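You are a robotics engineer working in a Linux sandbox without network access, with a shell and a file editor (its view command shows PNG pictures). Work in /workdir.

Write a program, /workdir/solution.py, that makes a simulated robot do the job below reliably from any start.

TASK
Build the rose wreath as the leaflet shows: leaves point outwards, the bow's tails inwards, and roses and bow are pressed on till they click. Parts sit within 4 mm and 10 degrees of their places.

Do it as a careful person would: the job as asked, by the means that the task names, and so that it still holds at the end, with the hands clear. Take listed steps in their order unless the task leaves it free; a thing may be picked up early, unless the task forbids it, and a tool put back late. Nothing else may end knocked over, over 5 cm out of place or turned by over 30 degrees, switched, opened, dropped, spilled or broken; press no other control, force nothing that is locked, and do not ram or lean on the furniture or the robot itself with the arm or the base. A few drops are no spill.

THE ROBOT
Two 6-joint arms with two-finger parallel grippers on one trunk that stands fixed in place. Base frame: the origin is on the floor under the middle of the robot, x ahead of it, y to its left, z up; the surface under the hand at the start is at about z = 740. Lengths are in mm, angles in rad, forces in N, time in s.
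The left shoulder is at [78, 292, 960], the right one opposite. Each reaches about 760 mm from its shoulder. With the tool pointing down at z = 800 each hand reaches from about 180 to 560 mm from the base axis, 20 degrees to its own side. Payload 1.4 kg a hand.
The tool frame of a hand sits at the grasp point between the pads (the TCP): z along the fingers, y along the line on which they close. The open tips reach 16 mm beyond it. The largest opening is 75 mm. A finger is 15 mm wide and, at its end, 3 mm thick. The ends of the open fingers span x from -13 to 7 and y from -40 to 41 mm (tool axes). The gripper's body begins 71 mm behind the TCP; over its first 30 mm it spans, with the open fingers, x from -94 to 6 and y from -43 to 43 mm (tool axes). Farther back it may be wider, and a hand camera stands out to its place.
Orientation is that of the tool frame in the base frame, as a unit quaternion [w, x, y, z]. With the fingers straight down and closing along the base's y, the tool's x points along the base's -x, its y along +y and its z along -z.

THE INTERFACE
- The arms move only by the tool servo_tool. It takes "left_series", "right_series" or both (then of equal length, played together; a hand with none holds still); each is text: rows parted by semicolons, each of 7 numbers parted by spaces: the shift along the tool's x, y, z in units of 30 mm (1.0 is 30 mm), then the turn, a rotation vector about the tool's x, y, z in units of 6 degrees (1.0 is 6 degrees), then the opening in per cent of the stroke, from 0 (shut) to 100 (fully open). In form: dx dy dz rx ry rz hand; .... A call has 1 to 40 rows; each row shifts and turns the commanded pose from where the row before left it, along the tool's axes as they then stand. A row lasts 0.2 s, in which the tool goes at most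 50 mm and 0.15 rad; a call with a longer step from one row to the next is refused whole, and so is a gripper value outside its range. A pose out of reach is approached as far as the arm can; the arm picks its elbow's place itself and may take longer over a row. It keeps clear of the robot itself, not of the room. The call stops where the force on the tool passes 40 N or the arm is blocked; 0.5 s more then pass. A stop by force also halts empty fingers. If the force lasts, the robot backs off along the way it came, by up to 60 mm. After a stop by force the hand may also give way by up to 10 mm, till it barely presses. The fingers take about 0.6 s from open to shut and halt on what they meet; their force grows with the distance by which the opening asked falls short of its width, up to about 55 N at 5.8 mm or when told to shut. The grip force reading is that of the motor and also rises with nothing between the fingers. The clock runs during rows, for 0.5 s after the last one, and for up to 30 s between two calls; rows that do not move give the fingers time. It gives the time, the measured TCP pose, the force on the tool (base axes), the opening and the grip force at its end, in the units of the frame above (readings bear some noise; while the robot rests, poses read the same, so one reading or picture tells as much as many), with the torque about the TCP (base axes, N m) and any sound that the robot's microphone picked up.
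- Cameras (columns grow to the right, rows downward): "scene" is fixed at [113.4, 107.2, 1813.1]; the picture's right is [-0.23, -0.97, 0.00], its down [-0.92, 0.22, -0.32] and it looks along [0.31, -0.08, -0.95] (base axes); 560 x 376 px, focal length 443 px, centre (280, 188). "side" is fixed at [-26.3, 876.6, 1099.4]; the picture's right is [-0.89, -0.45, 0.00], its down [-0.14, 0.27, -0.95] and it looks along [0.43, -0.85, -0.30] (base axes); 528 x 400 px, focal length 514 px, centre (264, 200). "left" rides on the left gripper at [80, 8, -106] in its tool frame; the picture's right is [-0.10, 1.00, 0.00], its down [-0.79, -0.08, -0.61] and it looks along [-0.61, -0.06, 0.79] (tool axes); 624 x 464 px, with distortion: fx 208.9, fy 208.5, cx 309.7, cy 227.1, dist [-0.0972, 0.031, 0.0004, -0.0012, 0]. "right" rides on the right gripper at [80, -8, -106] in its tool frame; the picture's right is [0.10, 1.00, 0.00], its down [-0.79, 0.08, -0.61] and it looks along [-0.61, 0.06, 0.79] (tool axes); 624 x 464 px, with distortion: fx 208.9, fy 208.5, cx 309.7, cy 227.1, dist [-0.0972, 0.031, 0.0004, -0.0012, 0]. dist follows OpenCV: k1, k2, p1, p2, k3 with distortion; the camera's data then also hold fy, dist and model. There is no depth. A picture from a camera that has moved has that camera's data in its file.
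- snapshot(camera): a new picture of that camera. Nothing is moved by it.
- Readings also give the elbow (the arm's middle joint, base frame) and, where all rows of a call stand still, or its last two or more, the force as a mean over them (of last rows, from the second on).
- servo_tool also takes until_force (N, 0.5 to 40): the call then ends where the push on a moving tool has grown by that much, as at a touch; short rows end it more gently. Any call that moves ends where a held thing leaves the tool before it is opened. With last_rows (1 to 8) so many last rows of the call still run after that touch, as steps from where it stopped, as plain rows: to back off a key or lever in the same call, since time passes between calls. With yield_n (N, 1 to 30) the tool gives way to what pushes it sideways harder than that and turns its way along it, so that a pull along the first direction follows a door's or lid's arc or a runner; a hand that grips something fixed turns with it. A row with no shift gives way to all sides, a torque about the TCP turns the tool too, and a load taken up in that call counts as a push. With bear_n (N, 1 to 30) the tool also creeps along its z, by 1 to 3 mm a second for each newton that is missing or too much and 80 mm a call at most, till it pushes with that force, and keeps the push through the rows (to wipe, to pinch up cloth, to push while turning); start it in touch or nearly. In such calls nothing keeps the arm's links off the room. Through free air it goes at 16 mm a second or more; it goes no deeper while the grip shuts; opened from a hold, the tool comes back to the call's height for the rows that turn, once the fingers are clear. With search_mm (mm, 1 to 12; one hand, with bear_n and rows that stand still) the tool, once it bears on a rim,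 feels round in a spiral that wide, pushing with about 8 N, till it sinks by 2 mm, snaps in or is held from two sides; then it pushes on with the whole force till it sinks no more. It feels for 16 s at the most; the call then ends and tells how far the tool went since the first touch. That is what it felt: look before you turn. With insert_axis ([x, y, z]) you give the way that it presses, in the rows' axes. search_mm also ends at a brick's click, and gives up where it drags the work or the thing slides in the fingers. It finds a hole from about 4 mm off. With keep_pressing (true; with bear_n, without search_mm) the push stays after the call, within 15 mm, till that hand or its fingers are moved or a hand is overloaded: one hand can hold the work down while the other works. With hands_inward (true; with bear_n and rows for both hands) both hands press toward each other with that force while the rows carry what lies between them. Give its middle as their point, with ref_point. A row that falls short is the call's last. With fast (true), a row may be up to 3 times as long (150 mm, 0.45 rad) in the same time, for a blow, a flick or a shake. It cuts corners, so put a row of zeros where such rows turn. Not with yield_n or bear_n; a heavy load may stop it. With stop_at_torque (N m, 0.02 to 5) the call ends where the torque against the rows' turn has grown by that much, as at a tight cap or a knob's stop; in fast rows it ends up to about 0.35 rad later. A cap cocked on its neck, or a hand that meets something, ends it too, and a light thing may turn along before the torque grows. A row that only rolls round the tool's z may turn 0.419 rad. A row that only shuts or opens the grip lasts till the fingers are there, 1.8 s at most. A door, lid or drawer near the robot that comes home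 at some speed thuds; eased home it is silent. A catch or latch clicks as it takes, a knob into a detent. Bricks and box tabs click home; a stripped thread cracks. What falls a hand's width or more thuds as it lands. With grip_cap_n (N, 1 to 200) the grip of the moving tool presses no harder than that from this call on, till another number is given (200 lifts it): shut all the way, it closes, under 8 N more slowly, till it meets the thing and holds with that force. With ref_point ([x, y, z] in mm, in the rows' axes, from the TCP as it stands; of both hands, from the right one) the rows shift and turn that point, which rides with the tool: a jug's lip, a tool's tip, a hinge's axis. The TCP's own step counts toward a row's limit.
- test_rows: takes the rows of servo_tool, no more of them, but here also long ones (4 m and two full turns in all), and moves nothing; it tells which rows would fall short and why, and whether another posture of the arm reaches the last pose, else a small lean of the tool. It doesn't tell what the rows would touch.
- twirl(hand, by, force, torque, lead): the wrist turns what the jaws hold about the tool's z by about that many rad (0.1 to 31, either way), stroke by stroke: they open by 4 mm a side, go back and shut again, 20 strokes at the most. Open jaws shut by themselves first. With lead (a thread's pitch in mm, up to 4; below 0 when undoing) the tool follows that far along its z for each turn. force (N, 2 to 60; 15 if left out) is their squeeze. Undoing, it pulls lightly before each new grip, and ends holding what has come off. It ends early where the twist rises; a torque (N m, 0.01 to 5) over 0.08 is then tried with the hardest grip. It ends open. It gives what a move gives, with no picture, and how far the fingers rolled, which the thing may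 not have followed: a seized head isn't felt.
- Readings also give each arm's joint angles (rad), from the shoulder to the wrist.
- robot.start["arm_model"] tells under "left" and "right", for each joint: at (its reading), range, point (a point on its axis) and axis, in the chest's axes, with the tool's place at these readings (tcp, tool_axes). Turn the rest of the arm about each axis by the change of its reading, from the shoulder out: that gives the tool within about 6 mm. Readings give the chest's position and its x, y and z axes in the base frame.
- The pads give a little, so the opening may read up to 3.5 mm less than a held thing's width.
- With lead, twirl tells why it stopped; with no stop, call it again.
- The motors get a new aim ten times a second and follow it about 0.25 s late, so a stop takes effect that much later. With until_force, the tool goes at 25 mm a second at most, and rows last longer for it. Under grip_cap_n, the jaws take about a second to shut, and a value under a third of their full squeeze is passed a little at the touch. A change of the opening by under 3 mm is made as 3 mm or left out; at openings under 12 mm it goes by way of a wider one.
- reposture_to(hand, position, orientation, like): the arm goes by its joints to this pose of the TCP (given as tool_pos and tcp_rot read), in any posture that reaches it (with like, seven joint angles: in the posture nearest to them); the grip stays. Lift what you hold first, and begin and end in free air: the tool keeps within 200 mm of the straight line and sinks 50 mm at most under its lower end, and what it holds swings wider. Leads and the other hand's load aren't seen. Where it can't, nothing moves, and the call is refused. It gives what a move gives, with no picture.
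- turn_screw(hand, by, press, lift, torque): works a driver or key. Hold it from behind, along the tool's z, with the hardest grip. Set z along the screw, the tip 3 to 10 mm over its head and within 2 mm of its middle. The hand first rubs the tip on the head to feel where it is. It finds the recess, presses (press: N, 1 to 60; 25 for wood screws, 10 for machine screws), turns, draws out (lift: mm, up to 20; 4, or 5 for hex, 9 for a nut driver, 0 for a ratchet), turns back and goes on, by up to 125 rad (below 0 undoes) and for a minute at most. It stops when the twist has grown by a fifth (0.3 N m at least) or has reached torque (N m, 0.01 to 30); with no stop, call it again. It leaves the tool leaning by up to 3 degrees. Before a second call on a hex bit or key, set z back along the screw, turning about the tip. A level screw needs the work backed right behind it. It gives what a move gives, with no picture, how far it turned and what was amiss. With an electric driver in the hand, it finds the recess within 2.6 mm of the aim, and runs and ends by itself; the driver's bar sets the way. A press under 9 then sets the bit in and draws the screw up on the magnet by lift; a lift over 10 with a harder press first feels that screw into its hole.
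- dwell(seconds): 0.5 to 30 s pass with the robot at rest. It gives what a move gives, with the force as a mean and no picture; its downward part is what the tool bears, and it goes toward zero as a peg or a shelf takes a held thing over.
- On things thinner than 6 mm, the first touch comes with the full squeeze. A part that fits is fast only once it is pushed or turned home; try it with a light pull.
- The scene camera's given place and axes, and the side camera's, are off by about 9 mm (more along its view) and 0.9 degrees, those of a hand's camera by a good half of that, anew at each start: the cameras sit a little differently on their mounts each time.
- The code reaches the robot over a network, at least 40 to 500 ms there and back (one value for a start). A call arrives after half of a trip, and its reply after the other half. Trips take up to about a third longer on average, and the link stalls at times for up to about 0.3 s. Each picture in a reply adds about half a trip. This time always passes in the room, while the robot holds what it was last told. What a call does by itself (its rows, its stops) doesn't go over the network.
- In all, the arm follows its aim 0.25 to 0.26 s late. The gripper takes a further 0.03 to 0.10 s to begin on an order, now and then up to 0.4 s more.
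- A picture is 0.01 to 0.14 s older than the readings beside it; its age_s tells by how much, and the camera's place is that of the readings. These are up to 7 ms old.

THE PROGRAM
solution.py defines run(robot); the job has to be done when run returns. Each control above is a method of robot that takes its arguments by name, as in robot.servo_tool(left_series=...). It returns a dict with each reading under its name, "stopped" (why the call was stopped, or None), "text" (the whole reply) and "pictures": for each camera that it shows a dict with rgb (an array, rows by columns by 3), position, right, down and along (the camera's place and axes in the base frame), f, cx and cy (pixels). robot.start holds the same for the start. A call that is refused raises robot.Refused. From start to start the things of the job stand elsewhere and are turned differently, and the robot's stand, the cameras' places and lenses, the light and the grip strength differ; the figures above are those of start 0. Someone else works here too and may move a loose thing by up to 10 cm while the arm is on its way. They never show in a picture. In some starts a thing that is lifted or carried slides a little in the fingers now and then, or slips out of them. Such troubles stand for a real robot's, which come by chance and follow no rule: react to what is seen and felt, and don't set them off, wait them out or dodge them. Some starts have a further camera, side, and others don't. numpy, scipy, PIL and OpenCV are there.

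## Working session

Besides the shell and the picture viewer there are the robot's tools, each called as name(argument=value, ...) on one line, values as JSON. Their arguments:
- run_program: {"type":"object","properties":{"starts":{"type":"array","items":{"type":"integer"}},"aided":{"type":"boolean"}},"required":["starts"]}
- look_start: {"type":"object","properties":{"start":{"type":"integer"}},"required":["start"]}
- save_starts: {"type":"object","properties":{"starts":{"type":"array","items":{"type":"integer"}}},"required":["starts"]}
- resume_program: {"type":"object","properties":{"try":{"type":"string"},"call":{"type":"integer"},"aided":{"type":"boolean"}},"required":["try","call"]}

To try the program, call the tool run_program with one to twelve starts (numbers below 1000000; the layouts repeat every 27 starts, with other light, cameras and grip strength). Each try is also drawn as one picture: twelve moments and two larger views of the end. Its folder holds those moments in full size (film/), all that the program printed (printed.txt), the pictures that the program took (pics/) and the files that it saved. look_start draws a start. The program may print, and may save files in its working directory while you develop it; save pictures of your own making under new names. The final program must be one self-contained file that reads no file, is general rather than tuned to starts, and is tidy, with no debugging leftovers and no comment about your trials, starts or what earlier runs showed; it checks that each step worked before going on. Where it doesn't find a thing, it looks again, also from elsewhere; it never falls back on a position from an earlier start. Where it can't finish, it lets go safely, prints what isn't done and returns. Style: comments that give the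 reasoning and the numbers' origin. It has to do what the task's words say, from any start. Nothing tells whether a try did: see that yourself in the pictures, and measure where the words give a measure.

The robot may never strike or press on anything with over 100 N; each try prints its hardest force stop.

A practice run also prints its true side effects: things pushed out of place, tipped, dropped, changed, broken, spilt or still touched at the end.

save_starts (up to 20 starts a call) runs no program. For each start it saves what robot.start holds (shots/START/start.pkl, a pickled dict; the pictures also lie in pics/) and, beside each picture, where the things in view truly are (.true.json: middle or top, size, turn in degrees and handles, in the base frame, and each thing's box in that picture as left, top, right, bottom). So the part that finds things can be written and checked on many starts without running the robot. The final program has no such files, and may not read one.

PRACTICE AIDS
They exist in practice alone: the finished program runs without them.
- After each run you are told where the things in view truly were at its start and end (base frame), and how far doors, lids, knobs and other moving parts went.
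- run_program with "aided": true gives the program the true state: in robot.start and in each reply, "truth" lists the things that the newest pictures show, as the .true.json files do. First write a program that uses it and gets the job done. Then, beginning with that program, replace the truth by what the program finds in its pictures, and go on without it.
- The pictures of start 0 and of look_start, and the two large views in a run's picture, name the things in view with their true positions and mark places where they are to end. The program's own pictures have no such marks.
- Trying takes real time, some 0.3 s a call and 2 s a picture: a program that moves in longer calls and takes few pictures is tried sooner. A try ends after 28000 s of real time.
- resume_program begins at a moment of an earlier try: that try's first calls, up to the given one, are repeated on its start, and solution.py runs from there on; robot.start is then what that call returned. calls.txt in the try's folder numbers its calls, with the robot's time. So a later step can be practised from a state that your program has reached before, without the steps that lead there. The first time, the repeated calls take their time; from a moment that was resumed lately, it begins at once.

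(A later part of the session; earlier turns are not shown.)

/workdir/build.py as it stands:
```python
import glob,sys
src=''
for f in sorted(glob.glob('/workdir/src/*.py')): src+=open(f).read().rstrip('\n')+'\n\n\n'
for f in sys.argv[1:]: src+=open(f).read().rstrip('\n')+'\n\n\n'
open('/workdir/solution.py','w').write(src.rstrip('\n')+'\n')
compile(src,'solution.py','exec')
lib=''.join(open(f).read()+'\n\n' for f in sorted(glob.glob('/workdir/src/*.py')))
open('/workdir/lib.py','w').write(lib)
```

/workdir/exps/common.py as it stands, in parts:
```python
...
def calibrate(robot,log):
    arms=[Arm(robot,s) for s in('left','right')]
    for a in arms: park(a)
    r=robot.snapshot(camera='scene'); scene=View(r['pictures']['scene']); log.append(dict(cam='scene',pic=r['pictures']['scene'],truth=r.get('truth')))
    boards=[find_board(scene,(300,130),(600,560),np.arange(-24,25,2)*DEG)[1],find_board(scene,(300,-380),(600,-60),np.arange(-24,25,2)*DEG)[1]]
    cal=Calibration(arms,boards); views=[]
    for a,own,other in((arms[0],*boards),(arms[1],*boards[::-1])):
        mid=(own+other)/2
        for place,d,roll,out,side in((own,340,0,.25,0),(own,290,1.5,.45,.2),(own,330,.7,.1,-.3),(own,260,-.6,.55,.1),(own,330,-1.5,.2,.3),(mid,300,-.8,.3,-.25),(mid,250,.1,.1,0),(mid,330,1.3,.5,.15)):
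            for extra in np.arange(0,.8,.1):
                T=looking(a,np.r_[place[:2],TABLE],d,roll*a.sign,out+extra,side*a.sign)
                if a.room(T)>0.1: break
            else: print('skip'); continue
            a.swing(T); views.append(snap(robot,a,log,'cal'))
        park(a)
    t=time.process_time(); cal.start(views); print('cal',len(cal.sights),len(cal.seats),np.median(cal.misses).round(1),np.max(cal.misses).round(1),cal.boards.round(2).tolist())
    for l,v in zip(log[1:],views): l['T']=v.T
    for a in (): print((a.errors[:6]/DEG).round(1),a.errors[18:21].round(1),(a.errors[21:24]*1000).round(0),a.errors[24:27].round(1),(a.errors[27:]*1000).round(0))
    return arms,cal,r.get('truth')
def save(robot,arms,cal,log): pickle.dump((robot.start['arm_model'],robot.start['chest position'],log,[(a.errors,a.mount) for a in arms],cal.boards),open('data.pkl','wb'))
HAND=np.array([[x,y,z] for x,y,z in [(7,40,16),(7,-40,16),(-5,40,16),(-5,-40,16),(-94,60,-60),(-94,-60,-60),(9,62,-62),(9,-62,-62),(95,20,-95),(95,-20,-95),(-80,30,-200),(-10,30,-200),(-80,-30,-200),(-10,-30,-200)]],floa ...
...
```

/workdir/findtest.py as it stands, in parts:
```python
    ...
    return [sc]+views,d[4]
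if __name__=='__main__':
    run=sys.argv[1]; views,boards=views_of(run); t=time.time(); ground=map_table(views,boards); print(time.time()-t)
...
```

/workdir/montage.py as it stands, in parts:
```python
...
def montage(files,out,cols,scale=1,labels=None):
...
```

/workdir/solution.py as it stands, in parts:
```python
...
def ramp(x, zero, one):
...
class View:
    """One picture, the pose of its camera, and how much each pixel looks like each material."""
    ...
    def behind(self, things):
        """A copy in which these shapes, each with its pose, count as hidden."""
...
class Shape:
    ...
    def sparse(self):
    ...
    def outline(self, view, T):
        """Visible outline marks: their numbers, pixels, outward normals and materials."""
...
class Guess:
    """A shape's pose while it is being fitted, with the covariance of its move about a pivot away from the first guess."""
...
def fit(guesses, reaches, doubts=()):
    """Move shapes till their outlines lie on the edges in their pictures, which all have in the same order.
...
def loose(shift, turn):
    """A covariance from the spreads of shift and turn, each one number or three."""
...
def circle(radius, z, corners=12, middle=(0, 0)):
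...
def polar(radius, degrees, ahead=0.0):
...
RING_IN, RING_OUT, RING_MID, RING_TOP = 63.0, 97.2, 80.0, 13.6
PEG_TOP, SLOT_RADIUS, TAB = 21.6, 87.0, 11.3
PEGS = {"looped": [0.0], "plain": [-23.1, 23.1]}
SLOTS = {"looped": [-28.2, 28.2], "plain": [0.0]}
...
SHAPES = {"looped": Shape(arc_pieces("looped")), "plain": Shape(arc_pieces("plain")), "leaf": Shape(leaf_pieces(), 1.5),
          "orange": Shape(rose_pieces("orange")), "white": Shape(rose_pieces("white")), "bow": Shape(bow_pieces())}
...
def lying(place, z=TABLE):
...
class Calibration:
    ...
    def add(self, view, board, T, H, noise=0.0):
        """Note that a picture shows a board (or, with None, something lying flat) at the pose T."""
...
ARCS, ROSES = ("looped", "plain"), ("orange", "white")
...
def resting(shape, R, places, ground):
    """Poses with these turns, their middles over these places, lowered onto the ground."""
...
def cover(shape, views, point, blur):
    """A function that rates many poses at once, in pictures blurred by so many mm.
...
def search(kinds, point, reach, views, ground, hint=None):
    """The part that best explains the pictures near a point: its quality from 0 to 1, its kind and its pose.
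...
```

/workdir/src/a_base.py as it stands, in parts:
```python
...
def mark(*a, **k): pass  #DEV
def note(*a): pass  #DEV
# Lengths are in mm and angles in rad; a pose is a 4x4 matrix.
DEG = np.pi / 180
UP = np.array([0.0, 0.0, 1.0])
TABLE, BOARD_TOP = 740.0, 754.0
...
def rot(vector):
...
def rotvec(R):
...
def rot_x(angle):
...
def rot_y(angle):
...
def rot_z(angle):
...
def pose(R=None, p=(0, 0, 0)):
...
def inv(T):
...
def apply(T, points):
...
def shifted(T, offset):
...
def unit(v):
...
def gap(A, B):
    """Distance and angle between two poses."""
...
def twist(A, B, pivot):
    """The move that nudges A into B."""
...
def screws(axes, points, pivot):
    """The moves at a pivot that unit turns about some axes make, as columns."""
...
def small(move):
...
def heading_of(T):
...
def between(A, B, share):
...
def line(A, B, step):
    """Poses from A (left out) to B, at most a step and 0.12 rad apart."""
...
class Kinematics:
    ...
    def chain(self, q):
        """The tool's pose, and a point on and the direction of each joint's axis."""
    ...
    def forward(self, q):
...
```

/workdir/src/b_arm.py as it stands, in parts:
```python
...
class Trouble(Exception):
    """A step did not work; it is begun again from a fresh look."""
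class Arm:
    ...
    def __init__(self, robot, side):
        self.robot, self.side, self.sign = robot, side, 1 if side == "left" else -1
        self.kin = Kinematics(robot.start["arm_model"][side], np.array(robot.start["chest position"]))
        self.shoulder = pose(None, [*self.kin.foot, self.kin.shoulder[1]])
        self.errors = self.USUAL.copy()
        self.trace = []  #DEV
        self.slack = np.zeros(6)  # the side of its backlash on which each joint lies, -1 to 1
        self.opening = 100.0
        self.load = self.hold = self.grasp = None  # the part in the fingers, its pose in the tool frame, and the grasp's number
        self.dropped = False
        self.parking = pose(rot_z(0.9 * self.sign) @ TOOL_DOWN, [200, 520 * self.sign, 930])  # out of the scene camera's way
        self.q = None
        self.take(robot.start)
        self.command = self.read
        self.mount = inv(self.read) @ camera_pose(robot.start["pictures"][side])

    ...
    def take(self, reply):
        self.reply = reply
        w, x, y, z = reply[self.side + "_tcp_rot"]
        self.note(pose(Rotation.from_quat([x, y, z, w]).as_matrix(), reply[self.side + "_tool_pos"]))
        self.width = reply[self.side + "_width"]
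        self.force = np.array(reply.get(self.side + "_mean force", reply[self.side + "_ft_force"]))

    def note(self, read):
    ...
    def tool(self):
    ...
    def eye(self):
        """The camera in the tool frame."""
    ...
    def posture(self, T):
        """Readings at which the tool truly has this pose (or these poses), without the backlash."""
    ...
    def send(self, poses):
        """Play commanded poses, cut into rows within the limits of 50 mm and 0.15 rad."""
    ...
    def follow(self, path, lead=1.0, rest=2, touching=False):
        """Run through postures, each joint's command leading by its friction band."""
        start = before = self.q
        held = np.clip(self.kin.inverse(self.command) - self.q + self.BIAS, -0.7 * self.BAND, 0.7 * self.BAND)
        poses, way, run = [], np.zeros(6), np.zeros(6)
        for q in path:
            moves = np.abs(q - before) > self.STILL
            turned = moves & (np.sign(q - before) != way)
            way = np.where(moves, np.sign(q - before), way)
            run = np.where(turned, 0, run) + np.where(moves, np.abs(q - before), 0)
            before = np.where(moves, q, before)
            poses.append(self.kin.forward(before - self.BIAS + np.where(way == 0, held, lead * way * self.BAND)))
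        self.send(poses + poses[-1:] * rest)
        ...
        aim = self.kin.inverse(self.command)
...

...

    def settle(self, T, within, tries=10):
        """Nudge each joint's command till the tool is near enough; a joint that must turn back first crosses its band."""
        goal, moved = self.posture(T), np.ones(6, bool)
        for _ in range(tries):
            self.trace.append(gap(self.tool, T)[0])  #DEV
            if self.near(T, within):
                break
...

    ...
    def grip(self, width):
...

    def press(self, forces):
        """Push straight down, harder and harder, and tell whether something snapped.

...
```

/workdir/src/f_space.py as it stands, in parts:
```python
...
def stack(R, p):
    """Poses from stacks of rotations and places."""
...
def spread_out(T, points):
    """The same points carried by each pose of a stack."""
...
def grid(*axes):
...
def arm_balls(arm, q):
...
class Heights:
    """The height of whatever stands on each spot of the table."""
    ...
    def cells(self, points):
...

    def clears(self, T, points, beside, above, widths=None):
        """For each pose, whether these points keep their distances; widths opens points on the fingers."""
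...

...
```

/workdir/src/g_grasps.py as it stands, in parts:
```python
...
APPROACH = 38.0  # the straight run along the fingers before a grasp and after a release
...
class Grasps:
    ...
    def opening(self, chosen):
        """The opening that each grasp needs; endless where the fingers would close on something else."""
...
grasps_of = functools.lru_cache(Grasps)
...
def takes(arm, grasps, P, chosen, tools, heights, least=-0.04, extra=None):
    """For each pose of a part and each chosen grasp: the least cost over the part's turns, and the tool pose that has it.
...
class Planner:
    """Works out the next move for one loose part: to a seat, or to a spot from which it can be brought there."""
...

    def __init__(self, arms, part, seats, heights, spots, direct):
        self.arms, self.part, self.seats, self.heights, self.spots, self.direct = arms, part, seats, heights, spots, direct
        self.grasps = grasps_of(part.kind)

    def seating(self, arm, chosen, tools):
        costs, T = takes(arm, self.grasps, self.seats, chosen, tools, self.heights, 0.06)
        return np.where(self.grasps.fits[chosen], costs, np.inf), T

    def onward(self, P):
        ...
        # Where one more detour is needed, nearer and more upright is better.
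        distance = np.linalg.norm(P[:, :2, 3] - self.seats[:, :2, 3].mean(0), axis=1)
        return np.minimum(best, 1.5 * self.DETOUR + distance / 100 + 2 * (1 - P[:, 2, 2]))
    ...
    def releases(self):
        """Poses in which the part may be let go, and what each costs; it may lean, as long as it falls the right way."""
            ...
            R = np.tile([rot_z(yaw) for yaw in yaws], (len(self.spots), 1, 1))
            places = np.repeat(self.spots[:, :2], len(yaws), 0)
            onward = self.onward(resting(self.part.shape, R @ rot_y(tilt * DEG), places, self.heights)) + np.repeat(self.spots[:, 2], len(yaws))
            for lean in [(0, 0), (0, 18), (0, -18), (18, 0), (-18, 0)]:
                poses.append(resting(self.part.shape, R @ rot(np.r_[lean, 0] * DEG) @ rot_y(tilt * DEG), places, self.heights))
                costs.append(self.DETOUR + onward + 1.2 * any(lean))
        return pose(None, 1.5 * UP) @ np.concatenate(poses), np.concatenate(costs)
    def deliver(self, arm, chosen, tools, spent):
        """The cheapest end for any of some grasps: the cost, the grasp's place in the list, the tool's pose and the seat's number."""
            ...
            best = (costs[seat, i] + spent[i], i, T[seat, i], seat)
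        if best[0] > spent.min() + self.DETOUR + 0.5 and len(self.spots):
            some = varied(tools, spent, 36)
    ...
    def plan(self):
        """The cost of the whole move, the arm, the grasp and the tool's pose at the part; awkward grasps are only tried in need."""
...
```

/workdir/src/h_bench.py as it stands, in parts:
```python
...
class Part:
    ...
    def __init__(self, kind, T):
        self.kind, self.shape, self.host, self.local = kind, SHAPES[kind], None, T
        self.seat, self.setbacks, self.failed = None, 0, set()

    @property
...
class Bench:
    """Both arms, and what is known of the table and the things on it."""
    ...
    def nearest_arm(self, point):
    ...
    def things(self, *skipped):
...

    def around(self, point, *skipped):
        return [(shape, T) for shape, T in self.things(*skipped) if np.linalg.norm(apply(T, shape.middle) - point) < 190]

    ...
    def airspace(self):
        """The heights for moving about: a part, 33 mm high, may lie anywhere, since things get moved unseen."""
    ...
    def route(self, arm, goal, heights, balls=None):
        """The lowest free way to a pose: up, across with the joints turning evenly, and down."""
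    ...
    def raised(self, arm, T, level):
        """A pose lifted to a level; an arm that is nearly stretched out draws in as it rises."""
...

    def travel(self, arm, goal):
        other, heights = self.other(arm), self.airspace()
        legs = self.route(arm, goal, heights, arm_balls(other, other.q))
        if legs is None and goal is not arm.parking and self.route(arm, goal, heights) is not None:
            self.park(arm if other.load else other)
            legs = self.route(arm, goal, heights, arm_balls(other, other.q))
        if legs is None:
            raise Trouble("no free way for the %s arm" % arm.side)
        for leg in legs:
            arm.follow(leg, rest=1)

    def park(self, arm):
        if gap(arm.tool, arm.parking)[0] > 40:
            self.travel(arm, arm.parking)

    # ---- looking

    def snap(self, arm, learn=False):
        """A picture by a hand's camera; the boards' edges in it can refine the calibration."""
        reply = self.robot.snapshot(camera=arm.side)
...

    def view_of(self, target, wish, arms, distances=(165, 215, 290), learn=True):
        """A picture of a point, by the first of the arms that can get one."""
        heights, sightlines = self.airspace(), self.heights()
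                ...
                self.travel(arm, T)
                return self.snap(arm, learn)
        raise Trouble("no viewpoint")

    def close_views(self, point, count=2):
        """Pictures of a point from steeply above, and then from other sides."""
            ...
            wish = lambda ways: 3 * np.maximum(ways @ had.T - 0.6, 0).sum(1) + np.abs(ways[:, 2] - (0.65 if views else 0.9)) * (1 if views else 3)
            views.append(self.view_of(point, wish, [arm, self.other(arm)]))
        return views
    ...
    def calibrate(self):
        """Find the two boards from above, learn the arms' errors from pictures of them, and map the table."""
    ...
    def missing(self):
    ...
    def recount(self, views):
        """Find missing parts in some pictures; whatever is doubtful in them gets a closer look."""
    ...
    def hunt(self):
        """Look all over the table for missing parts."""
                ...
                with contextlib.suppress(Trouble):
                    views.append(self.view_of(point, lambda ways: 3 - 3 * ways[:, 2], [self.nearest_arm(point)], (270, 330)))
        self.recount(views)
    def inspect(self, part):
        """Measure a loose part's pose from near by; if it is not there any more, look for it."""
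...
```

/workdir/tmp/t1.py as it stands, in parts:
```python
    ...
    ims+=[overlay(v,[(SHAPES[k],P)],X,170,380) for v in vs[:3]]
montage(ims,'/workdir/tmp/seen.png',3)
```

```bash
cd /workdir && for f in $(grep -l "^try" runs/*/printed.txt | tail -2); do echo $f; grep -E "^try|now|inhand|arc" $f | cut -c1-170 | head -24; done; cat montage.py
```

```text
runs/023_start0/printed.txt
  inhand [ 0.2  0.4  1.  -0.2  0.2  0.8] [87. 82.] cam [-0.9 -0.2 -0.3]
  arc [ 0.2  1.   0.3 -0.   0.  -0.2] [147. 429.] [164. 532.]
try [-0.5 -2.6 15.1  0.   0.  -0.1] -> [-5.1 -4.2  9.4 -3.7  4.1 -0.3] [-0.7  0.3  7.3] 18.0 None 
  inhand [-0.2  0.5  0.6 -2.5  0.6 -0.6] [69. 68.] cam [ 1.4  1.2 -0.1]
  arc [-1.7 -1.6 -1.3  0.1 -0.  -0.6] [107. 381.] [127. 482.]
   now [-4.2 -5.5 15.  -6.4  4.8 -0.2]
try [ 4.7  3.   8.1  0.5 -1.3  0.1] -> [ 0.9 -0.5 -0.9 -1.3  0.2 -0.1] [0.5 0.2 7. ] 19.4 None 
  inhand [-0.   0.4  0.8  0.5 -0.5 -0.1] [82. 78.] cam [ 1.1  0.7 -0.3]
  arc [-1.8  0.8 -1.2  0.1  0.  -2.8] [116. 364.] [125. 463.]
   now [-0.3  0.4  0.4 -0.9 -0.3  2.7]
try [-1.7  2.3 15.2  0.1 -0.  -0.2] -> [-5.2 -4.2 15.1 -6.   2.3 -0.2] [ 2.2 -0.1  6.9] 14.1 stopped in row 3 (left hand): it sank and bears again, or is held from two si
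  inhand [ 0.  -0.  -0.1 -0.4  0.4  0. ] [71. 75.] cam [0.4 0.2 0.1]
  arc [-0.9 -4.4  0.   0.   0.  -3.3] [120. 364.] [133. 481.]
   now [-1.7 -1.9 15.7 -6.4  2.5  3.1]
runs/025_start0/printed.txt
try [ 3.7  0.6 10.1  0.1  0.   0. ] -> [ 3.9  0.7  6.7 -0.   0.1  0. ] [-1.5 -0.9  6.2] 
   now [ 3.9  0.1  7.7 -0.6  0.2  0.1]
try [-0.2  2.7  9.7  0.   0.   0.1] -> [ 1.1  2.3  7.2 -0.  -0.3 -0.2] [-0.4  0.2  6.5] 
   now [ 1.5  3.1  7.9 -0.2 -0.6 -0.1]
try [ 1.1 -0.1  9.6 -0.   0.2 -0.1] -> [ 1.  -0.4  1.9  0.   0.5 -0.2] [0.7 0.3 3.6] 
   now [ 0.9 -0.6  2.1 -0.7  0.4 -0.3]
try [-0.   0.4  9.6  0.   0.   0.1] -> [ 0.6 -0.4  1.5 -0.1  0.3 -0.2] [0.  0.2 4.8] 
   now [ 0.8 -0.   1.3  0.1  0.2 -0.4]
import sys,cv2,numpy as np
def montage(files,out,cols,scale=1,labels=None):
    ims=[cv2.imread(f) if isinstance(f,str) else f for f in files]
    h=max(i.shape[0] for i in ims); w=max(i.shape[1] for i in ims)
    rows=(len(ims)+cols-1)//cols
    M=np.zeros((rows*h,cols*w,3),np.uint8)
    for k,i in enumerate(ims):
        r,c=divmod(k,cols); M[r*h:r*h+i.shape[0],c*w:c*w+i.shape[1]]=i
    if scale!=1: M=cv2.resize(M,None,fx=scale,fy=scale,interpolation=cv2.INTER_CUBIC if scale>1 else cv2.INTER_AREA)
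    if labels:
        for k,l in enumerate(labels):
            r,c=divmod(k,cols); cv2.putText(M,str(l),(int(c*w*scale)+4,int(r*h*scale)+16),0,0.55,(255,0,255),2)
    cv2.imwrite(out,M)
```

```bash
cd /workdir && python3 - <<'EOF'
import re
def sub(f,a,b,n=1):
    s=open(f).read(); assert s.count(a)>=1,(f,a); open(f,'w').write(s.replace(a,b) if n==0 else s.replace(a,b,n))
# arm
sub('src/b_arm.py','''        self.dropped = False
''','''        self.dropped = self.clicked = False
''')
sub('src/b_arm.py','''        self.force = np.array(reply.get(self.side + "_mean force", reply[self.side + "_ft_force"]))
''','''        self.force = np.array(reply.get(self.side + "_mean force", reply[self.side + "_ft_force"]))  #DEV
        self.clicked |= bool(re.search("snap|click", str(reply.get("heard"))))
''')
sub('src/b_arm.py','''        start = before = self.q
        held =''','''        if np.isnan(path).any():
            raise Trouble("a place is out of the %s arm's reach" % self.side)
        before = self.q
        held =''')
s=open('src/b_arm.py').read()
s=s[:s.index('    def press(self')]+'''    def press(self, point, forces):
        """Push a point of the held part straight down, harder and harder, till it clicks.

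        Each joint is commanded just as far past its place as its share of the load needs, so the wrist does not tilt."""
        rest = self.q
        read, joints, axes = self.kin.chain(rest)
        load = -screws(axes, joints, apply(read @ inv(self.tool), point))[2] / 1000 / self.STIFFNESS
        for force in forces:
            if not self.clicked:
                self.send([self.kin.forward(rest + force * load)] * 5)
                say('      press', force, self.force.round(1), ((self.q - rest) * 1000).round(), self.reply.get("heard"))  #DEV
        self.send([self.kin.forward(rest)] * 4)
'''
s=s.replace('''    def settle(self, T, within, tries=10):
        """Nudge each joint's command till the tool is near enough; a joint that must turn back first crosses its band."""
        goal, moved = self.posture(T), np.ones(6, bool)
        for _ in range(tries):
            self.trace.append(gap(self.tool, T)[0])  #DEV
            if self.near(T, within):''','''    def settle(self, T, within):
        """Nudge each joint's command till the tool is near enough; a joint that must turn back first crosses its band."""
        goal, moved = self.posture(T), np.ones(6, bool)
        for _ in range(10):
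            if self.near(T, within) or np.isnan(goal).any():''').replace('''        self.trace = []  #DEV
''','')
open('src/b_arm.py','w').write(s)
# space
sub('src/f_space.py','''    def clears(self''','''    def room(self, places, level):
        """How far from each place the top stays at a level."""
        flat = (np.abs(self.top - level) < 1) & self.table
        return self.CELL * cv2.distanceTransform(flat.astype(np.uint8), cv2.DIST_L2, 5)[self.cells(places)]

    def clears(self''')
# bench
s=open('src/h_bench.py').read()
a=s.index('    def travel(self'); b=s.index('    # ---- looking')
s=s[:a]+'''    def travel(self, arm, goal):
        """Bring an arm to a pose; the other one first makes way, unless it holds a part."""
        other = self.other(arm)
        if not other.load and goal is not arm.parking:
            self.park(other)
        legs = self.route(arm, goal, self.airspace(), arm_balls(other, other.q))
        if legs is None:
            raise Trouble("no free way for the %s arm" % arm.side)
        for leg in legs:
            arm.follow(leg, rest=1)

    def park(self, arm):
        other = self.other(arm)
        if gap(arm.tool, arm.parking)[0] > 40:
            if not other.load and self.route(arm, arm.parking, self.airspace(), arm_balls(other, other.q)) is None:
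                self.travel(other, other.parking)
            self.travel(arm, arm.parking)

'''+s[b:]
s=s.replace('''        self.seat, self.setbacks, self.failed = None, 0, set()
''','''        self.seat, self.setbacks = None, 0
        self.failed = set()  # the arms and grips with which it could not be fitted
''')
open('src/h_bench.py','w').write(s)
# planner
s=open('src/g_grasps.py').read()
s=s.replace('''    def __init__(self, arms, part, seats, heights, spots, direct):
        self.arms, self.part, self.seats, self.heights, self.spots, self.direct = arms, part, seats, heights, spots, direct
        self.grasps = grasps_of(part.kind)

    def seating(self, arm, chosen, tools):
        costs, T = takes(arm, self.grasps, self.seats, chosen, tools, self.heights, 0.06)
        return np.where(self.grasps.fits[chosen], costs, np.inf), T
''','''    def __init__(self, arms, part, seats, direct, heights, reserved, spots):
        """seats holds, for each way to fit the part, the poses that it goes through; direct tells whether it is due.

        reserved is heights with the wreath's place filled, and spots are places to put it down, each with a cost."""
        self.arms, self.part, self.seats, self.direct = arms, part, seats, direct
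        self.heights, self.reserved, self.spots, self.grasps = heights, reserved, spots, grasps_of(part.kind)

    def seating(self, arm, chosen, tools):
        costs, T = takes(arm, self.grasps, np.concatenate(self.seats), chosen, tools, self.heights, 0.06)
        costs, T = (each.reshape(self.seats.shape[:2] + each.shape[1:]) for each in (costs, T))
        return np.where(self.grasps.fits[chosen], costs.mean(1), np.inf), T[:, -1]
''')
s=s.replace("self.seats[:, :2, 3].mean(0), axis=1)","self.seats[:, -1, :2, 3].mean(0), axis=1)")
s=s.replace('''            places = np.repeat(self.spots[:, :2], len(yaws), 0)
            onward = self.onward(resting(self.part.shape, R @ rot_y(tilt * DEG), places, self.heights)) + np.repeat(self.spots[:, 2], len(yaws))
            for lean in [(0, 0), (0, 18), (0, -18), (18, 0), (-18, 0)]:
                poses.append(resting(self.part.shape, R @ rot(np.r_[lean, 0] * DEG) @ rot_y(tilt * DEG), places, self.heights))
''','''            spots = np.repeat(self.spots, len(yaws), 0)
            P = resting(self.part.shape, R @ rot_y(tilt * DEG), spots[:, :2], self.heights)
            under = self.reserved.under(spread_out(P, self.part.shape.sparse), 8)
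            flat = (np.ptp(under, axis=1) < 1) & (under[:, 0] < BOARD_TOP + 1)
            R, spots, onward = R[flat], spots[flat], self.onward(P[flat]) + spots[flat, 2]
            for lean in [(0, 0), (0, 18), (0, -18), (18, 0), (-18, 0)]:
                poses.append(resting(self.part.shape, R @ rot(np.r_[lean, 0] * DEG) @ rot_y(tilt * DEG), spots[:, :2], self.heights))
''')
s=s.replace("+ 0.5 and len(self.spots):","+ 0.5 and len(self.releases[1]):")
open('src/g_grasps.py','w').write(s)
EOF
cat > src/i_wreath.py <<'EOF'
# ---------------------------------------------------------------- the wreath

PLACE_RADIUS = 140.0  # the leaves' tips reach to 133 mm from the ring's middle
# The middles of the dovetail (towards the quarter before) and of the socket (towards the next one), on an arc.
JOINTS = {way: pose(rot_z(45 * way * DEG), [*polar(RING_MID, 45 * way, -6), 0]) for way in (-1, 1)}
JOINT_PLAY = loose([0.5, 0.5, 0.3], [0.01, 0.01, 0.02])


class Seat:
    """Where one part belongs: its quarter of the ring, counted anticlockwise from the loop, and its pose on that arc."""

    def __init__(self, kind, quarter, radius=None, degrees=0.0):
        self.kind, self.quarter, self.part = kind, quarter, None
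        self.local = np.eye(4) if radius is None else pose(rot_z(degrees * DEG), [*polar(radius, degrees), RING_TOP])


def leaflet():
    """The leaflet's steps.  A leaf's x points outwards; so does the bow's, which turns its tails inwards."""
    plain = (1, 2, 3)
    return {"the looped arc": [Seat("looped", 0)],
            "the two side arcs": [Seat("plain", 1), Seat("plain", 3)],
            "the last arc": [Seat("plain", 2)],
            "the five leaves": [Seat("leaf", 0, SLOT_RADIUS, angle) for angle in SLOTS["looped"]]
            + [Seat("leaf", quarter, SLOT_RADIUS) for quarter in plain],
            "the orange roses": [Seat("orange", quarter, RING_MID, PEGS["plain"][0]) for quarter in plain],
            "the white roses": [Seat("white", quarter, RING_MID, PEGS["plain"][1]) for quarter in plain],
            "the bow": [Seat("bow", 0, RING_MID)]}


def flattened(T):
    return lying([*T[:2, 3], heading_of(T)])


def distances(part, places):
    """How near a part comes to each of some places on the table."""
    return np.linalg.norm(apply(part.T, part.shape.sparse)[:, None, :2] - places, axis=2).min(0)


class Wreath:
    """What has been built so far, and where it lies."""

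    def __init__(self, bench):
        self.bench, self.steps, self.site = bench, leaflet(), None
        self.seats = sum(self.steps.values(), [])

    @property
    def arcs(self):
        return {seat.quarter: seat.part for seat in self.seats if seat.part and seat.kind in ARCS}

    @property
    def frame(self):
        return self.arcs[0].T if self.arcs else self.site

    def undone(self):
        return [name for name, seats in self.steps.items() if not all(seat.part for seat in seats)]

    def neighbours(self, quarter):
        return {way: self.arcs[(quarter + way) % 4] for way in (-1, 1) if (quarter + way) % 4 in self.arcs}

    def place(self, seat):
        """A seat's pose; that of an arc follows from its neighbours."""
        if seat.kind not in ARCS and seat.quarter in self.arcs:
            return self.arcs[seat.quarter].T @ seat.local
        options = [arc.T @ pose(rot_z(-way * np.pi / 2)) for way, arc in self.neighbours(seat.quarter).items()]
        options = options or [self.frame @ pose(rot_z(seat.quarter * np.pi / 2))]
        return between(options[0], options[-1], 0.5) @ seat.local

    def holds(self, seat, T):
        """Whether a part with this pose sits in a seat, with some of the allowed 4 mm and 10 degrees to spare."""
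        middle, place = pose(None, SHAPES[seat.kind].middle), self.place(seat)
        if seat.kind == "looped":  # it may lie anywhere near the place that was chosen
            return gap(T, flattened(T))[1] < 3 * DEG and abs((T @ middle)[2, 3] - TABLE - middle[2, 3]) < 3.2 and gap(T, place)[0] < 12
        distance, angle = gap(T @ middle, place @ middle)
        say("    holds", seat.kind, seat.quarter, (inv(place @ middle) @ T @ middle)[:3, 3], rotvec((inv(place) @ T)[:3, :3]) / DEG)  #DEV
        return distance < 3.2 and (np.arccos(min(T[2, 2], 1)) if seat.kind in ROSES else angle) < 8 * DEG

    def fill(self, seat, part):
        T = part.T
        seat.part, part.seat, part.host = part, seat, None if seat.kind in ARCS else self.arcs[seat.quarter]
        part.T = flattened(T) if seat.kind in ARCS else T

    def empty(self, seat):
        part, T = seat.part, seat.part.T
        seat.part = part.seat = part.host = None
        part.T = T

    def choose_site(self):
        """A place between the boards, well within both arms' reach, from which few parts have to be cleared away."""
        boards = self.bench.calibration.boards
        places = grid(boards[:, 0].mean() + np.arange(-50, 71, 10), np.arange(boards[1, 1], boards[0, 1], 6))
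        # A finger at the ring's outside needs 119 mm from its middle.
        costs = 0.5 * np.maximum(119 - self.bench.ground.room(places, TABLE), 0) + np.linalg.norm(places - [390, 40], axis=1) / 50
        for part in self.bench.parts:
            costs += (part.kind != "looped") * (distances(part, places) < PLACE_RADIUS + 3) * (1 + 2 * part.setbacks)
        self.site = lying([*places[costs.argmin()], 0])

    def measure(self, views, part, T, spread, reaches):
        """Fit a part and the ring together, and update the ring; gives the part's guess and the ring's share of outline found.

        The last camera is taken as exact, so that everything comes out as that arm reckons, whatever its small errors."""
        bench, middle = self.bench, self.frame[:3, 3]
        arcs = {quarter: arc for quarter, arc in self.arcs.items() if arc is not part}
        others = [each for each in bench.parts if each is not part and each not in arcs.values()]
        views = [view.behind(bench.around(middle, part, *arcs.values(), radius=240)) for view in views]
        ring = [(arc.shape, arc.T) for arc in arcs.values()]
        # Green on green makes no edge to go by.
        guesses = [Guess(part.shape, T, spread, [view.behind(ring if part.kind in ARCS + ("leaf",) else []) for view in views])]
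        for number, (shape, known) in enumerate(ring):
            hiding = [(part.shape, T)] + ring[:number] + ring[number + 1:]
            guesses.append(Guess(shape, flattened(known), loose([4, 4, 1.5], [0.005, 0.005, 0.04]), [view.behind(hiding) for view in views], middle))
        numbers = {quarter: number + 1 for number, quarter in enumerate(arcs)}
        ties = [(numbers[k], numbers[(k + 1) % 4], JOINTS[1], JOINTS[-1], JOINT_PLAY) for k in numbers if (k + 1) % 4 in numbers]
        fit(guesses, reaches, [loose(1.2, 0.003)] * (len(views) - 1) + [loose(0.01, 1e-5)], ties)
        share = sum(guess.met.sum() for guess in guesses[1:]) / max(sum(guess.shown.sum() for guess in guesses[1:]), 10) if arcs else 1
        moved = [twist(arc.T, guess.T, arc.middle)[[0, 1, 2]].round(1) for arc, guess in zip(arcs.values(), guesses[1:])]  #DEV
        say("    measure", (twist(T, guesses[0].T, apply(T, part.shape.middle)) / ([1] * 3 + [DEG] * 3)), guesses[0].met.round(), guesses[0].shown.round(), "ring %.2f" % share, *moved)  #DEV
        if share > 0.4:
            for arc, guess in zip(arcs.values(), guesses[1:]):
                arc.T = guess.T
        mark(guesses[0].views, "measure", (part.kind, guesses[0].T), *[(arc.kind, arc.T) for arc in arcs.values()])  #DEV
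        return guesses[0], share

    def relocate(self, views):
        """Find the wreath again after it has been shifted as a whole."""
        middle, rng = self.frame[:3, 3], np.random.default_rng()
        best, spread = np.eye(4)[None], np.array([60, 60, 0.3])
        for blur in (8, 5, 3, 1.5, 0):
            x, y, turn = (rng.normal(size=(1500, 3)) * spread).T
            R = Rotation.from_rotvec(np.outer(turn, UP)).as_matrix()
            moves = best[rng.integers(len(best), size=1500)] @ stack(R, middle - R @ middle + np.c_[x, y, 0 * x])
            scores = sum(cover(seat.part.shape, views, middle, blur)(moves @ seat.part.T) for seat in self.seats if seat.part)
            best, spread = moves[np.argsort(-scores)[:10]], spread / 2.5
        for arc in self.arcs.values():
            arc.T = best[0] @ arc.T
EOF
cat > src/j_fitting.py <<'EOF'
# ---------------------------------------------------------------- fitting one part

ROUGH, FINE = (8, 5, 3, 2, 2), (5, 3, 2, 2)  # how far from an outline edges are looked for, in pixels, round by round


def held_pose(arm, views, spread, things=()):
    """The held part's guess; if it has slid or turned in the fingers, other poses about the closing line are tried."""
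    shape, rng, best = arm.load.shape, np.random.default_rng(), None
    views = [view.behind(things) for view in views]
    for attempt in range(30):
        slip = pose(None, [0, 0, 8]) @ small(rng.normal(size=6) * [4, 0.5, 4, 0.06, 0.3, 0.06] * (attempt > 0)) @ pose(None, [0, 0, -8])
        guess = Guess(shape, arm.tool @ slip @ arm.hold, spread, views)
        fit([guess], ROUGH)
        best = max(best or guess, guess, key=lambda each: each.share * each.met.sum())
        if attempt in (0, 10, 20) and best.share > 0.6:
            break
    say("    held", attempt, twist(arm.tool @ arm.hold, best.T, apply(best.T, shape.middle)) / ([1] * 3 + [DEG] * 3), best.met.round(), best.shown.round())  #DEV
    mark(views, "held %.2f" % best.share, (arm.load.kind, best.T))  #DEV
    return best


def offsets(count, spacing):
    """Aims for one attempt after another: the middle twice, then a spiral round it."""
    numbers = np.maximum(np.arange(count) - 1, 0)
    return spacing * np.sqrt(numbers)[:, None] * np.c_[np.cos(2.4 * numbers), np.sin(2.4 * numbers), 0 * numbers]


def leaf_tilt(side, share=1.0):
    """A leaf goes in with its blades raised and one side down, so that a corner of its tab leads."""
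    return rot_y(-20 * DEG * share) @ rot_x(20 * DEG * share * side)


class Fitting:
    """Brings a held part into its seat.  The arm can place it to a millimetre or so, which the fits only just allow;
    so both cameras measure it against the ring before each attempt, and its depth afterwards tells whether it went in."""

    def __init__(self, wreath, arm, seat):
        self.wreath, self.bench, self.arm, self.seat = wreath, wreath.bench, arm, seat
        self.part, self.witness = arm.load, None

    @property
    def now(self):
        return self.arm.tool @ self.arm.hold

    def go(self, T, within=None, step=4.0, touching=False):
        self.arm.go(T @ inv(self.arm.hold), within, step, touching)

    def arrive(self, T, point):
        """Carry the part to a pose over its seat, and have the other hand's camera watch a point from the side."""
        bench, other = self.bench, self.bench.other(self.arm)
        bench.travel(self.arm, T @ inv(self.arm.hold))
        own = unit((self.arm.tool @ self.arm.eye)[:3, 3] - point)
        with contextlib.suppress(Trouble):  # one camera will do if it must
            bench.stand(point, lambda ways: np.abs(ways @ own) + 4 * np.abs(ways[:, 2] - 0.6), [other], (215, 265, 320))
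            self.witness = other
        self.gauge(loose(2, 0.06), ROUGH)

    def views(self):
        return [self.bench.snap(arm) for arm in (self.witness, self.arm) if arm]

    def gauge(self, spread=loose(0.8, 0.03), reaches=FINE):
        """Measure the part in the fingers and the ring."""
        arm, views = self.arm, self.views()
        guess, ring = self.wreath.measure(views, self.part, self.now, spread, reaches)
        if ring < 0.4:
            self.wreath.relocate([view.behind([(self.part.shape, self.now)]) for view in views])
            self.wreath.measure(views, self.part, self.now, spread, ROUGH)
            raise Trouble("the wreath has moved")
        if guess.share < 0.5:
            start = held_pose(arm, guess.views, loose(2, 0.06)).T
            guess, _ = self.wreath.measure(views, self.part, start, loose(2, 0.06), ROUGH)
        if guess.share < 0.3:
            raise Trouble("the %s is not seen in the fingers" % NAMES[self.part.kind])
        arm.hold = inv(arm.tool) @ guess.T

    # ---- arcs

    def arc_pose(self, heights, pinned, offset):
        """The pose with its two joints at these heights over their places, one of them exactly over its own."""
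        place, neighbours = self.wreath.place(self.seat), self.wreath.neighbours(self.seat.quarter)
        ends = {way: (neighbours[way].T @ JOINTS[-way] if way in neighbours else place @ JOINTS[way])[:3, 3] + heights[way] * UP for way in JOINTS}
        chord, own = unit(ends[1] - ends[-1]), (JOINTS[1] - JOINTS[-1])[:3, 3]
        R = rot_z(np.arctan2(chord[1], chord[0])) @ rot_y(-np.arcsin(chord[2])) @ rot_z(-np.arctan2(own[1], own[0]))
        return pose(R, ends[pinned] + offset - R @ JOINTS[pinned][:3, 3])

    def join_arc(self):
        """Lower the arc half way into one joint after the other, then right down.  An end that waits is kept clear by a tilt."""
        ways, clear, half = list(self.wreath.neighbours(self.seat.quarter)), RING_TOP + 2.2, 6.5
        joint = lambda way: self.wreath.neighbours(self.seat.quarter)[way].T @ JOINTS[-way]
        over = shifted(self.wreath.place(self.seat), (clear + 12) * UP)
        self.arrive(over, np.mean([joint(way)[:3, 3] for way in ways], 0) + 18 * UP)
        waiting = ways
        for offset in offsets(5 + 4 * len(ways), 0.6):
            way = waiting[0]
            far = (clear + 9, clear) if -way in waiting else (half + 1, half) if -way in ways else (clear, half)
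            self.go(self.arc_pose({way: clear + 1, -way: far[0]}, way, offset), 1.0)
            self.gauge()
            self.go(self.arc_pose({way: clear, -way: far[0]}, way, offset), 0.7)
            say("   arc over", way, offset, (inv(joint(way)) @ self.now @ JOINTS[way])[:3, 3])  #DEV
            self.go(self.arc_pose({way: half, -way: far[1]}, way, offset), step=2, touching=True)
            self.gauge(loose(1, 0.05))
            say("   arc down", *[(inv(joint(w)) @ self.now @ JOINTS[w])[:3, 3] for w in ways], self.arm.force)  #DEV
            waiting = [each for each in ways if (self.now @ JOINTS[each] - joint(each))[2, 3] > RING_TOP - 3.3]
            if not waiting:
                return self.go(self.arc_pose({-1: -1, 1: -1}, way, 0), step=2, touching=True)
        raise Trouble("the arc does not go into its joint")

    # ---- leaves

    def plant_leaf(self, side):
        """The tab has half a millimetre of play.  Tilted, its lowest corner finds the slot from 2 mm off;
        drawn into the slot's own corner, it is then raised upright."""
        corner, slot_corner = np.array([-1.2, -2.95 * side, -TAB]), np.array([-1.75, -3.55 * side, 0])

        def at(x, y, z, share=1.0):
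            R = leaf_tilt(side, share)
            return self.wreath.place(self.seat) @ pose(R, slot_corner + [x, y * side, z] - R @ corner)

        def slide(*poses):
            path = [line(A @ inv(self.arm.hold), B @ inv(self.arm.hold), 1.5) for A, B in zip((self.now,) + poses, poses)]
            self.arm.follow(self.arm.posture(np.vstack(path)), touching=True)

        where = lambda: (apply(inv(self.wreath.place(self.seat)) @ self.now, corner) - slot_corner) * [1, side, 1]
        self.arrive(at(2.7, 3.8, 18), self.wreath.place(self.seat)[:3, 3] + 15 * UP)
        for x, y, _ in offsets(10, 0.6):
            self.go(at(2.7 + x, 3.8 + y, 4), 1.0)
            self.gauge()
            self.go(at(2.7 + x, 3.8 + y, 1.5), 0.7)
            say("   leaf over", where())  #DEV
            # The soft wrist gives by half of this stroke.
            slide(at(2.2 + x, 3.2 + y, -1.5), at(-3.4 + x, -6.4 + y, -3.5))
            self.go(shifted(self.now, -2 * UP), step=1, touching=True)
            self.gauge(loose(0.8, 0.05))
            say("   leaf in", where(), self.arm.force)  #DEV
            if where()[2] < -1.4:
                slide(at(0.8, 0.8, -4.5, 0.75), at(0.5, 0.5, -5.5, 0.5), at(0.4, 0.4, -6.5, 0.25), at(0.5, 0.6, -7.5, 0))
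                self.gauge(loose(1, 0.05))
                say("   leaf upright", where(), self.arm.force)  #DEV
                if where()[2] < -3.5:
                    return self.go(at(0.55, 0.6, -TAB - 1, 0), step=2, touching=True)
            self.go(shifted(self.now, 7 * UP))
        raise Trouble("the leaf does not go into its slot")

    # ---- roses and bow

    def press_on(self, T):
        """Set the socket on the peg, where it sinks to a detent 2 mm short of home, and press till it clicks."""
        host = self.wreath.arcs[self.seat.quarter]
        local = inv(host.T) @ T
        at = lambda offset: shifted(host.T @ local, offset)
        self.arrive(at(45 * UP), T[:3, 3] + 18 * UP)  # from this height the hand's own camera still sees the peg
        self.arm.clicked = False
        for offset in offsets(9, 0.8):
            self.go(at(offset + 11.5 * UP), 1.0, step=6)
            self.gauge()
            self.go(at(offset + 10 * UP), 0.7)
            say("   peg over", (self.now - at(0))[:3, 3])  #DEV
            self.go(at(offset + 1.5 * UP), step=2, touching=True)
            say("   peg down", (self.now - at(0))[:3, 3], self.arm.force)  #DEV
            if (self.now - at(0))[2, 3] < 4.5:  # on top of the peg it stays at 7 mm
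                self.arm.press(self.now[:3, 3], (8, 14, 20, 26, 32))
            if self.arm.clicked:
                return
        raise Trouble("the %s does not click on" % NAMES[self.part.kind])
EOF
cat > src/k_build.py <<'EOF'
# ---------------------------------------------------------------- the job

class Builder:
    """Always works on the leaflet's first unfinished step, one move at a time, from what is known just then."""

    def __init__(self, robot):
        self.bench = Bench(robot)
        self.wreath = Wreath(self.bench)
        self.part = self.origin = None  # the part last handled, and the tool's pose where it was picked up
        self.obstacle = None  # a part that keeps the fingers from another one
        self.mishaps = 0  # with the part that is now in the fingers

    def loose_parts(self):
        return [part for part in self.bench.parts if not part.seat]

    def in_the_way(self, part):
        return part is self.obstacle or distances(part, self.wreath.frame[None, :2, 3])[0] < PLACE_RADIUS and part.setbacks < 4

    # ---- planning

    def ways(self, part, heights):
        """All the ways to fit a part: the seat, a leaf's low side, and the poses to go through."""
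        seats = [seat for seat in self.wreath.seats if seat.kind == part.kind and not seat.part]
        step = next(seats for seats in self.wreath.steps.values() if any(seat.kind == part.kind and not seat.part for seat in seats))
        places = [(seat, self.wreath.place(seat)) for seat in seats if seat in step]
        if part.kind == "looped":  # any heading will do at which the loop lies on the table
            turned = np.array([places[0][1] @ pose(rot_z(angle * DEG)) for angle in range(0, 360, 15)])
            return [(seats[0], 0, [T]) for T in turned[self.bench.ground.clears(turned, part.shape.sparse, 14, -1)]]
        if part.kind == "leaf":
            tab = pose(None, [0, 0, -TAB])
            return [(seat, side, [T @ pose(leaf_tilt(side)) @ inv(tab), T]) for seat, T in places for side in (-1, 1)]
        return [(seat, 0, [T]) for seat, T in places]

    def planner(self, part, direct):
        bench, middle = self.bench, self.wreath.frame[:3, 3]
        heights, boards = bench.heights(part), bench.calibration.boards
        reserved = Heights(heights.top.copy(), heights.table)
        cv2.circle(reserved.top, [int(i) for i in reserved.cells(middle)[::-1]], round(PLACE_RADIUS / Heights.CELL), TABLE + 50, -1)
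        # Parts are put down on, between or just behind the boards, where nothing else is kept.
        places = grid(boards[:, 0].mean() + np.arange(-130, 231, 12), np.arange(boards[1, 1] - 110, boards[0, 1] + 110, 12))
        room = np.maximum(reserved.room(places, TABLE), reserved.room(places, BOARD_TOP))
        size = np.ptp(part.shape.sparse[:, :2], axis=0).max() / 2
        costs = np.where(room > min(size + 4, 40), ramp(room, size + 35, size) + np.linalg.norm(places - middle[:2], axis=1) / 400, np.inf)
        if part is self.obstacle:
            costs[np.linalg.norm(places - part.middle[:2], axis=1) < 100] = np.inf
        spots = []
        while len(spots) < 14 and np.isfinite(costs.min()):
            spots.append([*places[costs.argmin()], costs.min()])
            costs[np.linalg.norm(places - spots[-1][:2], axis=1) < 65] = np.inf
        ways = self.ways(part, heights)
        return ways, Planner(bench.arms, part, np.array([way[2] for way in ways]), direct, heights, reserved, np.reshape(spots, (-1, 3)))

    # ---- taking and leaving

    def pick(self, arm, part, grasp, T):
        bench, grasps = self.bench, grasps_of(part.kind)
        arm.opening = grasps.needs[grasp] / 0.75
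        bench.travel(arm, T @ pose(None, [0, 0, -APPROACH]))
        guess = Guess(part.shape, part.T, loose(1.2, 0.012), [bench.snap(arm).behind(bench.around(part.middle, part))])
        fit([guess], FINE)
        say("    before", twist(part.T, guess.T, part.middle)[:3], guess.met.round(), guess.shown.round())  #DEV
        mark(guess.views, "before", (part.kind, guess.T))  #DEV
        if guess.share < 0.35 and guess.shown.sum() > 40:
            raise Trouble("the %s has been moved" % NAMES[part.kind])
        T = self.origin = guess.T @ inv(part.T) @ T
        arm.go(T @ pose(None, [0, 0, -APPROACH / 2]), 2.5, step=10)
        arm.go(T, 1.5, step=6)
        arm.grip(0)
        say("    width", arm.width, grasps.widths[grasp], (inv(T) @ arm.tool)[:3, 3])  #DEV
        arm.load, arm.hold, arm.grasp, self.mishaps = part, inv(grasps.held[grasp].astype(float)), grasp, 0
        if abs(arm.width + 1 - grasps.widths[grasp]) < 5:  # the pads give a little
            arm.go(bench.raised(arm, arm.tool, arm.tool[2, 3] + 30), step=8)
            guess = held_pose(arm, [bench.snap(arm)], loose(2, 0.06))
            if guess.share > 0.35 or guess.shown.sum() < 40:
                arm.hold = inv(arm.tool) @ guess.T
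                return
            arm.go(shifted(T, UP), step=6)
        part.failed.add((arm.side, grasps.grip[grasp]))
        self.release(arm)
        raise Trouble("the %s was not gripped well" % NAMES[part.kind])

    def release(self, arm):
        part = arm.load
        part.T = arm.tool @ arm.hold
        arm.grip(max(grasps_of(part.kind).needs[arm.grasp], arm.width + 10))
        arm.load = None
        arm.go(arm.tool @ pose(None, [0, 0, -APPROACH]), step=8)

    def put_down(self, arm, T):
        self.bench.travel(arm, self.bench.raised(arm, T, T[2, 3] + 20))
        arm.go(shifted(T, 5 * UP), 2.5, step=8)
        arm.go(T, step=3, touching=True)
        self.release(arm)

    def fetch(self, kind, seats):
        """Choose a part, one that is in the way if there is any, look at it closely and pick it up."""
        wreath, parts = self.wreath, self.loose_parts()
        parts = [part for part in parts if part.kind != kind and self.in_the_way(part)] or [part for part in parts if part.kind == kind]
        if not parts:
            self.part = None
            self.bench.hunt()
            if any(part.kind == kind for part in self.loose_parts()):
                return
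            raise Trouble("no %s is found" % NAMES[kind])
        # The farthest part goes first, while there are the most seats to choose from.
        part = self.part = min(parts, key=lambda part: (part is not self.obstacle, part.setbacks // 2, part is not self.part, not self.in_the_way(part),
                                                        -np.linalg.norm(part.middle - wreath.frame[:3, 3])))
        say("FETCH", part.kind, part.middle, "tilt %.0f" % (np.arccos(min(part.T[2, 2], 1)) / DEG))  #DEV
        self.bench.inspect(part)
        for seat in seats:
            if seat.kind == part.kind and seat.kind in ("plain", "leaf") and wreath.holds(seat, part.T):
                return wreath.fill(seat, part)
        cost, arm, grasp, T = self.planner(part, part.kind == kind and part is not self.obstacle)[1].plan()
        if arm is None:
            near = [each for each in self.loose_parts() if each is not part and distances(each, part.middle[None, :2])[0] < 110]
            self.obstacle = min(near, key=lambda each: distances(each, part.middle[None, :2])[0] + 30 * each.setbacks, default=None)
            raise Trouble("no grasp for the %s" % NAMES[part.kind])
        say("  plan %.1f" % cost, arm.side, "grip", grasps_of(part.kind).grip[grasp], "cost %.1f" % grasps_of(part.kind).costs[grasp], "lean %.0f" % (np.arccos(-T[2, 2]) / DEG), "room %.2f" % arm.room(T), "at", part.middle)  #DEV
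        self.pick(arm, part, grasp, T)

    def bring(self, arm, kind):
        """Fit the held part if it is due and can be fitted as it is held; else put it down where it can be taken better."""
        part, wreath = arm.load, self.wreath
        ways, planner = self.planner(part, part.kind == kind and part is not self.obstacle and not self.mishaps)
        cost, _, T, number = planner.deliver(arm, np.array([arm.grasp]), inv(arm.hold)[None], np.zeros(1))
        say("  BRING %.1f" % cost, "seat", None if number is None else (ways[number][0].quarter, ways[number][1]), *([] if T is None else [T[:3, 3], "lean %.0f" % (np.arccos(-T[2, 2]) / DEG), "room %.2f" % arm.room(T)]))  #DEV
        if not np.isfinite(cost) or self.mishaps > 2:
            self.put_down(arm, shifted(self.origin, UP))
            raise Trouble("no place for the %s" % NAMES[part.kind])
        if number is None:
            self.obstacle, part.setbacks = None, part.setbacks + 0.5
            return self.put_down(arm, T)
        seat, side, _ = ways[number]
        fitting = Fitting(wreath, arm, seat)
        if kind == "looped":
            wreath.site = T @ arm.hold
            self.put_down(arm, T)
            self.bench.inspect(part)
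        else:
            part.failed.add((arm.side, grasps_of(kind).grip[arm.grasp]))  # only matters if it has to be taken again
            if kind == "plain":
                fitting.join_arc()
            elif kind == "leaf":
                fitting.plant_leaf(side)
            else:
                fitting.press_on(T @ arm.hold)
            self.release(arm)
            part.T = wreath.measure(fitting.views(), part, part.T, loose(2, 0.06), ROUGH)[0].T
        clicked = kind not in ARCS + ("leaf",)
        if not wreath.holds(seat, part.T) and not clicked:
            raise Trouble("the %s does not sit in its place" % NAMES[kind])
        wreath.fill(seat, part)

    # ---- the whole

    def review(self):
        """Look the finished wreath over; a leaf that is no longer in its place is planted again."""
        wreath = self.wreath
        for quarter, arc in wreath.arcs.items():
            views = self.bench.close_views(arc.middle)
            for seat in wreath.seats:
                if seat.quarter == quarter and seat.part:
                    guess, _ = wreath.measure(views, seat.part, seat.part.T, loose(2, 0.06), ROUGH)
                    if guess.share < 0.3 or not wreath.holds(seat, guess.T) and seat.kind != "looped":
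                        print("In doubt: the %s on quarter %d." % (NAMES[seat.kind], quarter))
                        if seat.kind == "leaf":
                            wreath.empty(seat)

    def recover(self):
        """After trouble: open a hand that has lost its part, and look for that part."""
        for arm in self.bench.arms:
            if arm.dropped and arm.load:
                self.bench.parts.remove(arm.load)
                point, arm.load, arm.dropped = np.r_[arm.tool[:2, 3], BOARD_TOP], None, False
                arm.grip(min(arm.width + 50, 75))
                self.bench.recount(self.bench.close_views(point))

    def advance(self):
        """Make one move; tells whether there is more to do."""
        wreath = self.wreath
        self.recover()
        if not wreath.undone():
            self.review()
            return bool(wreath.undone())
        seats = [seat for seat in wreath.steps[wreath.undone()[0]] if not seat.part]
        holding = [arm for arm in self.bench.arms if arm.load]
        if holding:
            self.bring(holding[0], seats[0].kind)
        else:
            if not wreath.arcs:
                wreath.choose_site()
            self.fetch(seats[0].kind, seats)
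        return True

    def survey(self):
        self.bench.recount(self.bench.calibrate())
        for _ in range(2):
            if self.bench.missing():
                self.bench.hunt()

    def build(self):
        setbacks = 0
        while setbacks < 40 and not (self.part and self.part.setbacks > 10):
            checkpoint(self)  #DEV
            try:
                if not self.advance():
                    return
            except Trouble as trouble:
                print("Setback:", trouble)
                say("SETBACK", trouble)  #DEV
                setbacks, self.mishaps = setbacks + (1 if self.part else 10), self.mishaps + 1
                if self.part:
                    self.part.setbacks += 1

    def finish(self):
        """Let go of any part where it came from, and take both hands away."""
        for arm in self.bench.arms:
            with contextlib.suppress(Trouble):
                if arm.load:
                    self.put_down(arm, shifted(self.origin, UP))
        for arm in self.bench.arms:
            with contextlib.suppress(Trouble):
                self.bench.park(arm)
        print("Not done: " + ", ".join(self.wreath.undone()) + "." if self.wreath.undone() else "The wreath is built.")


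def run(robot):
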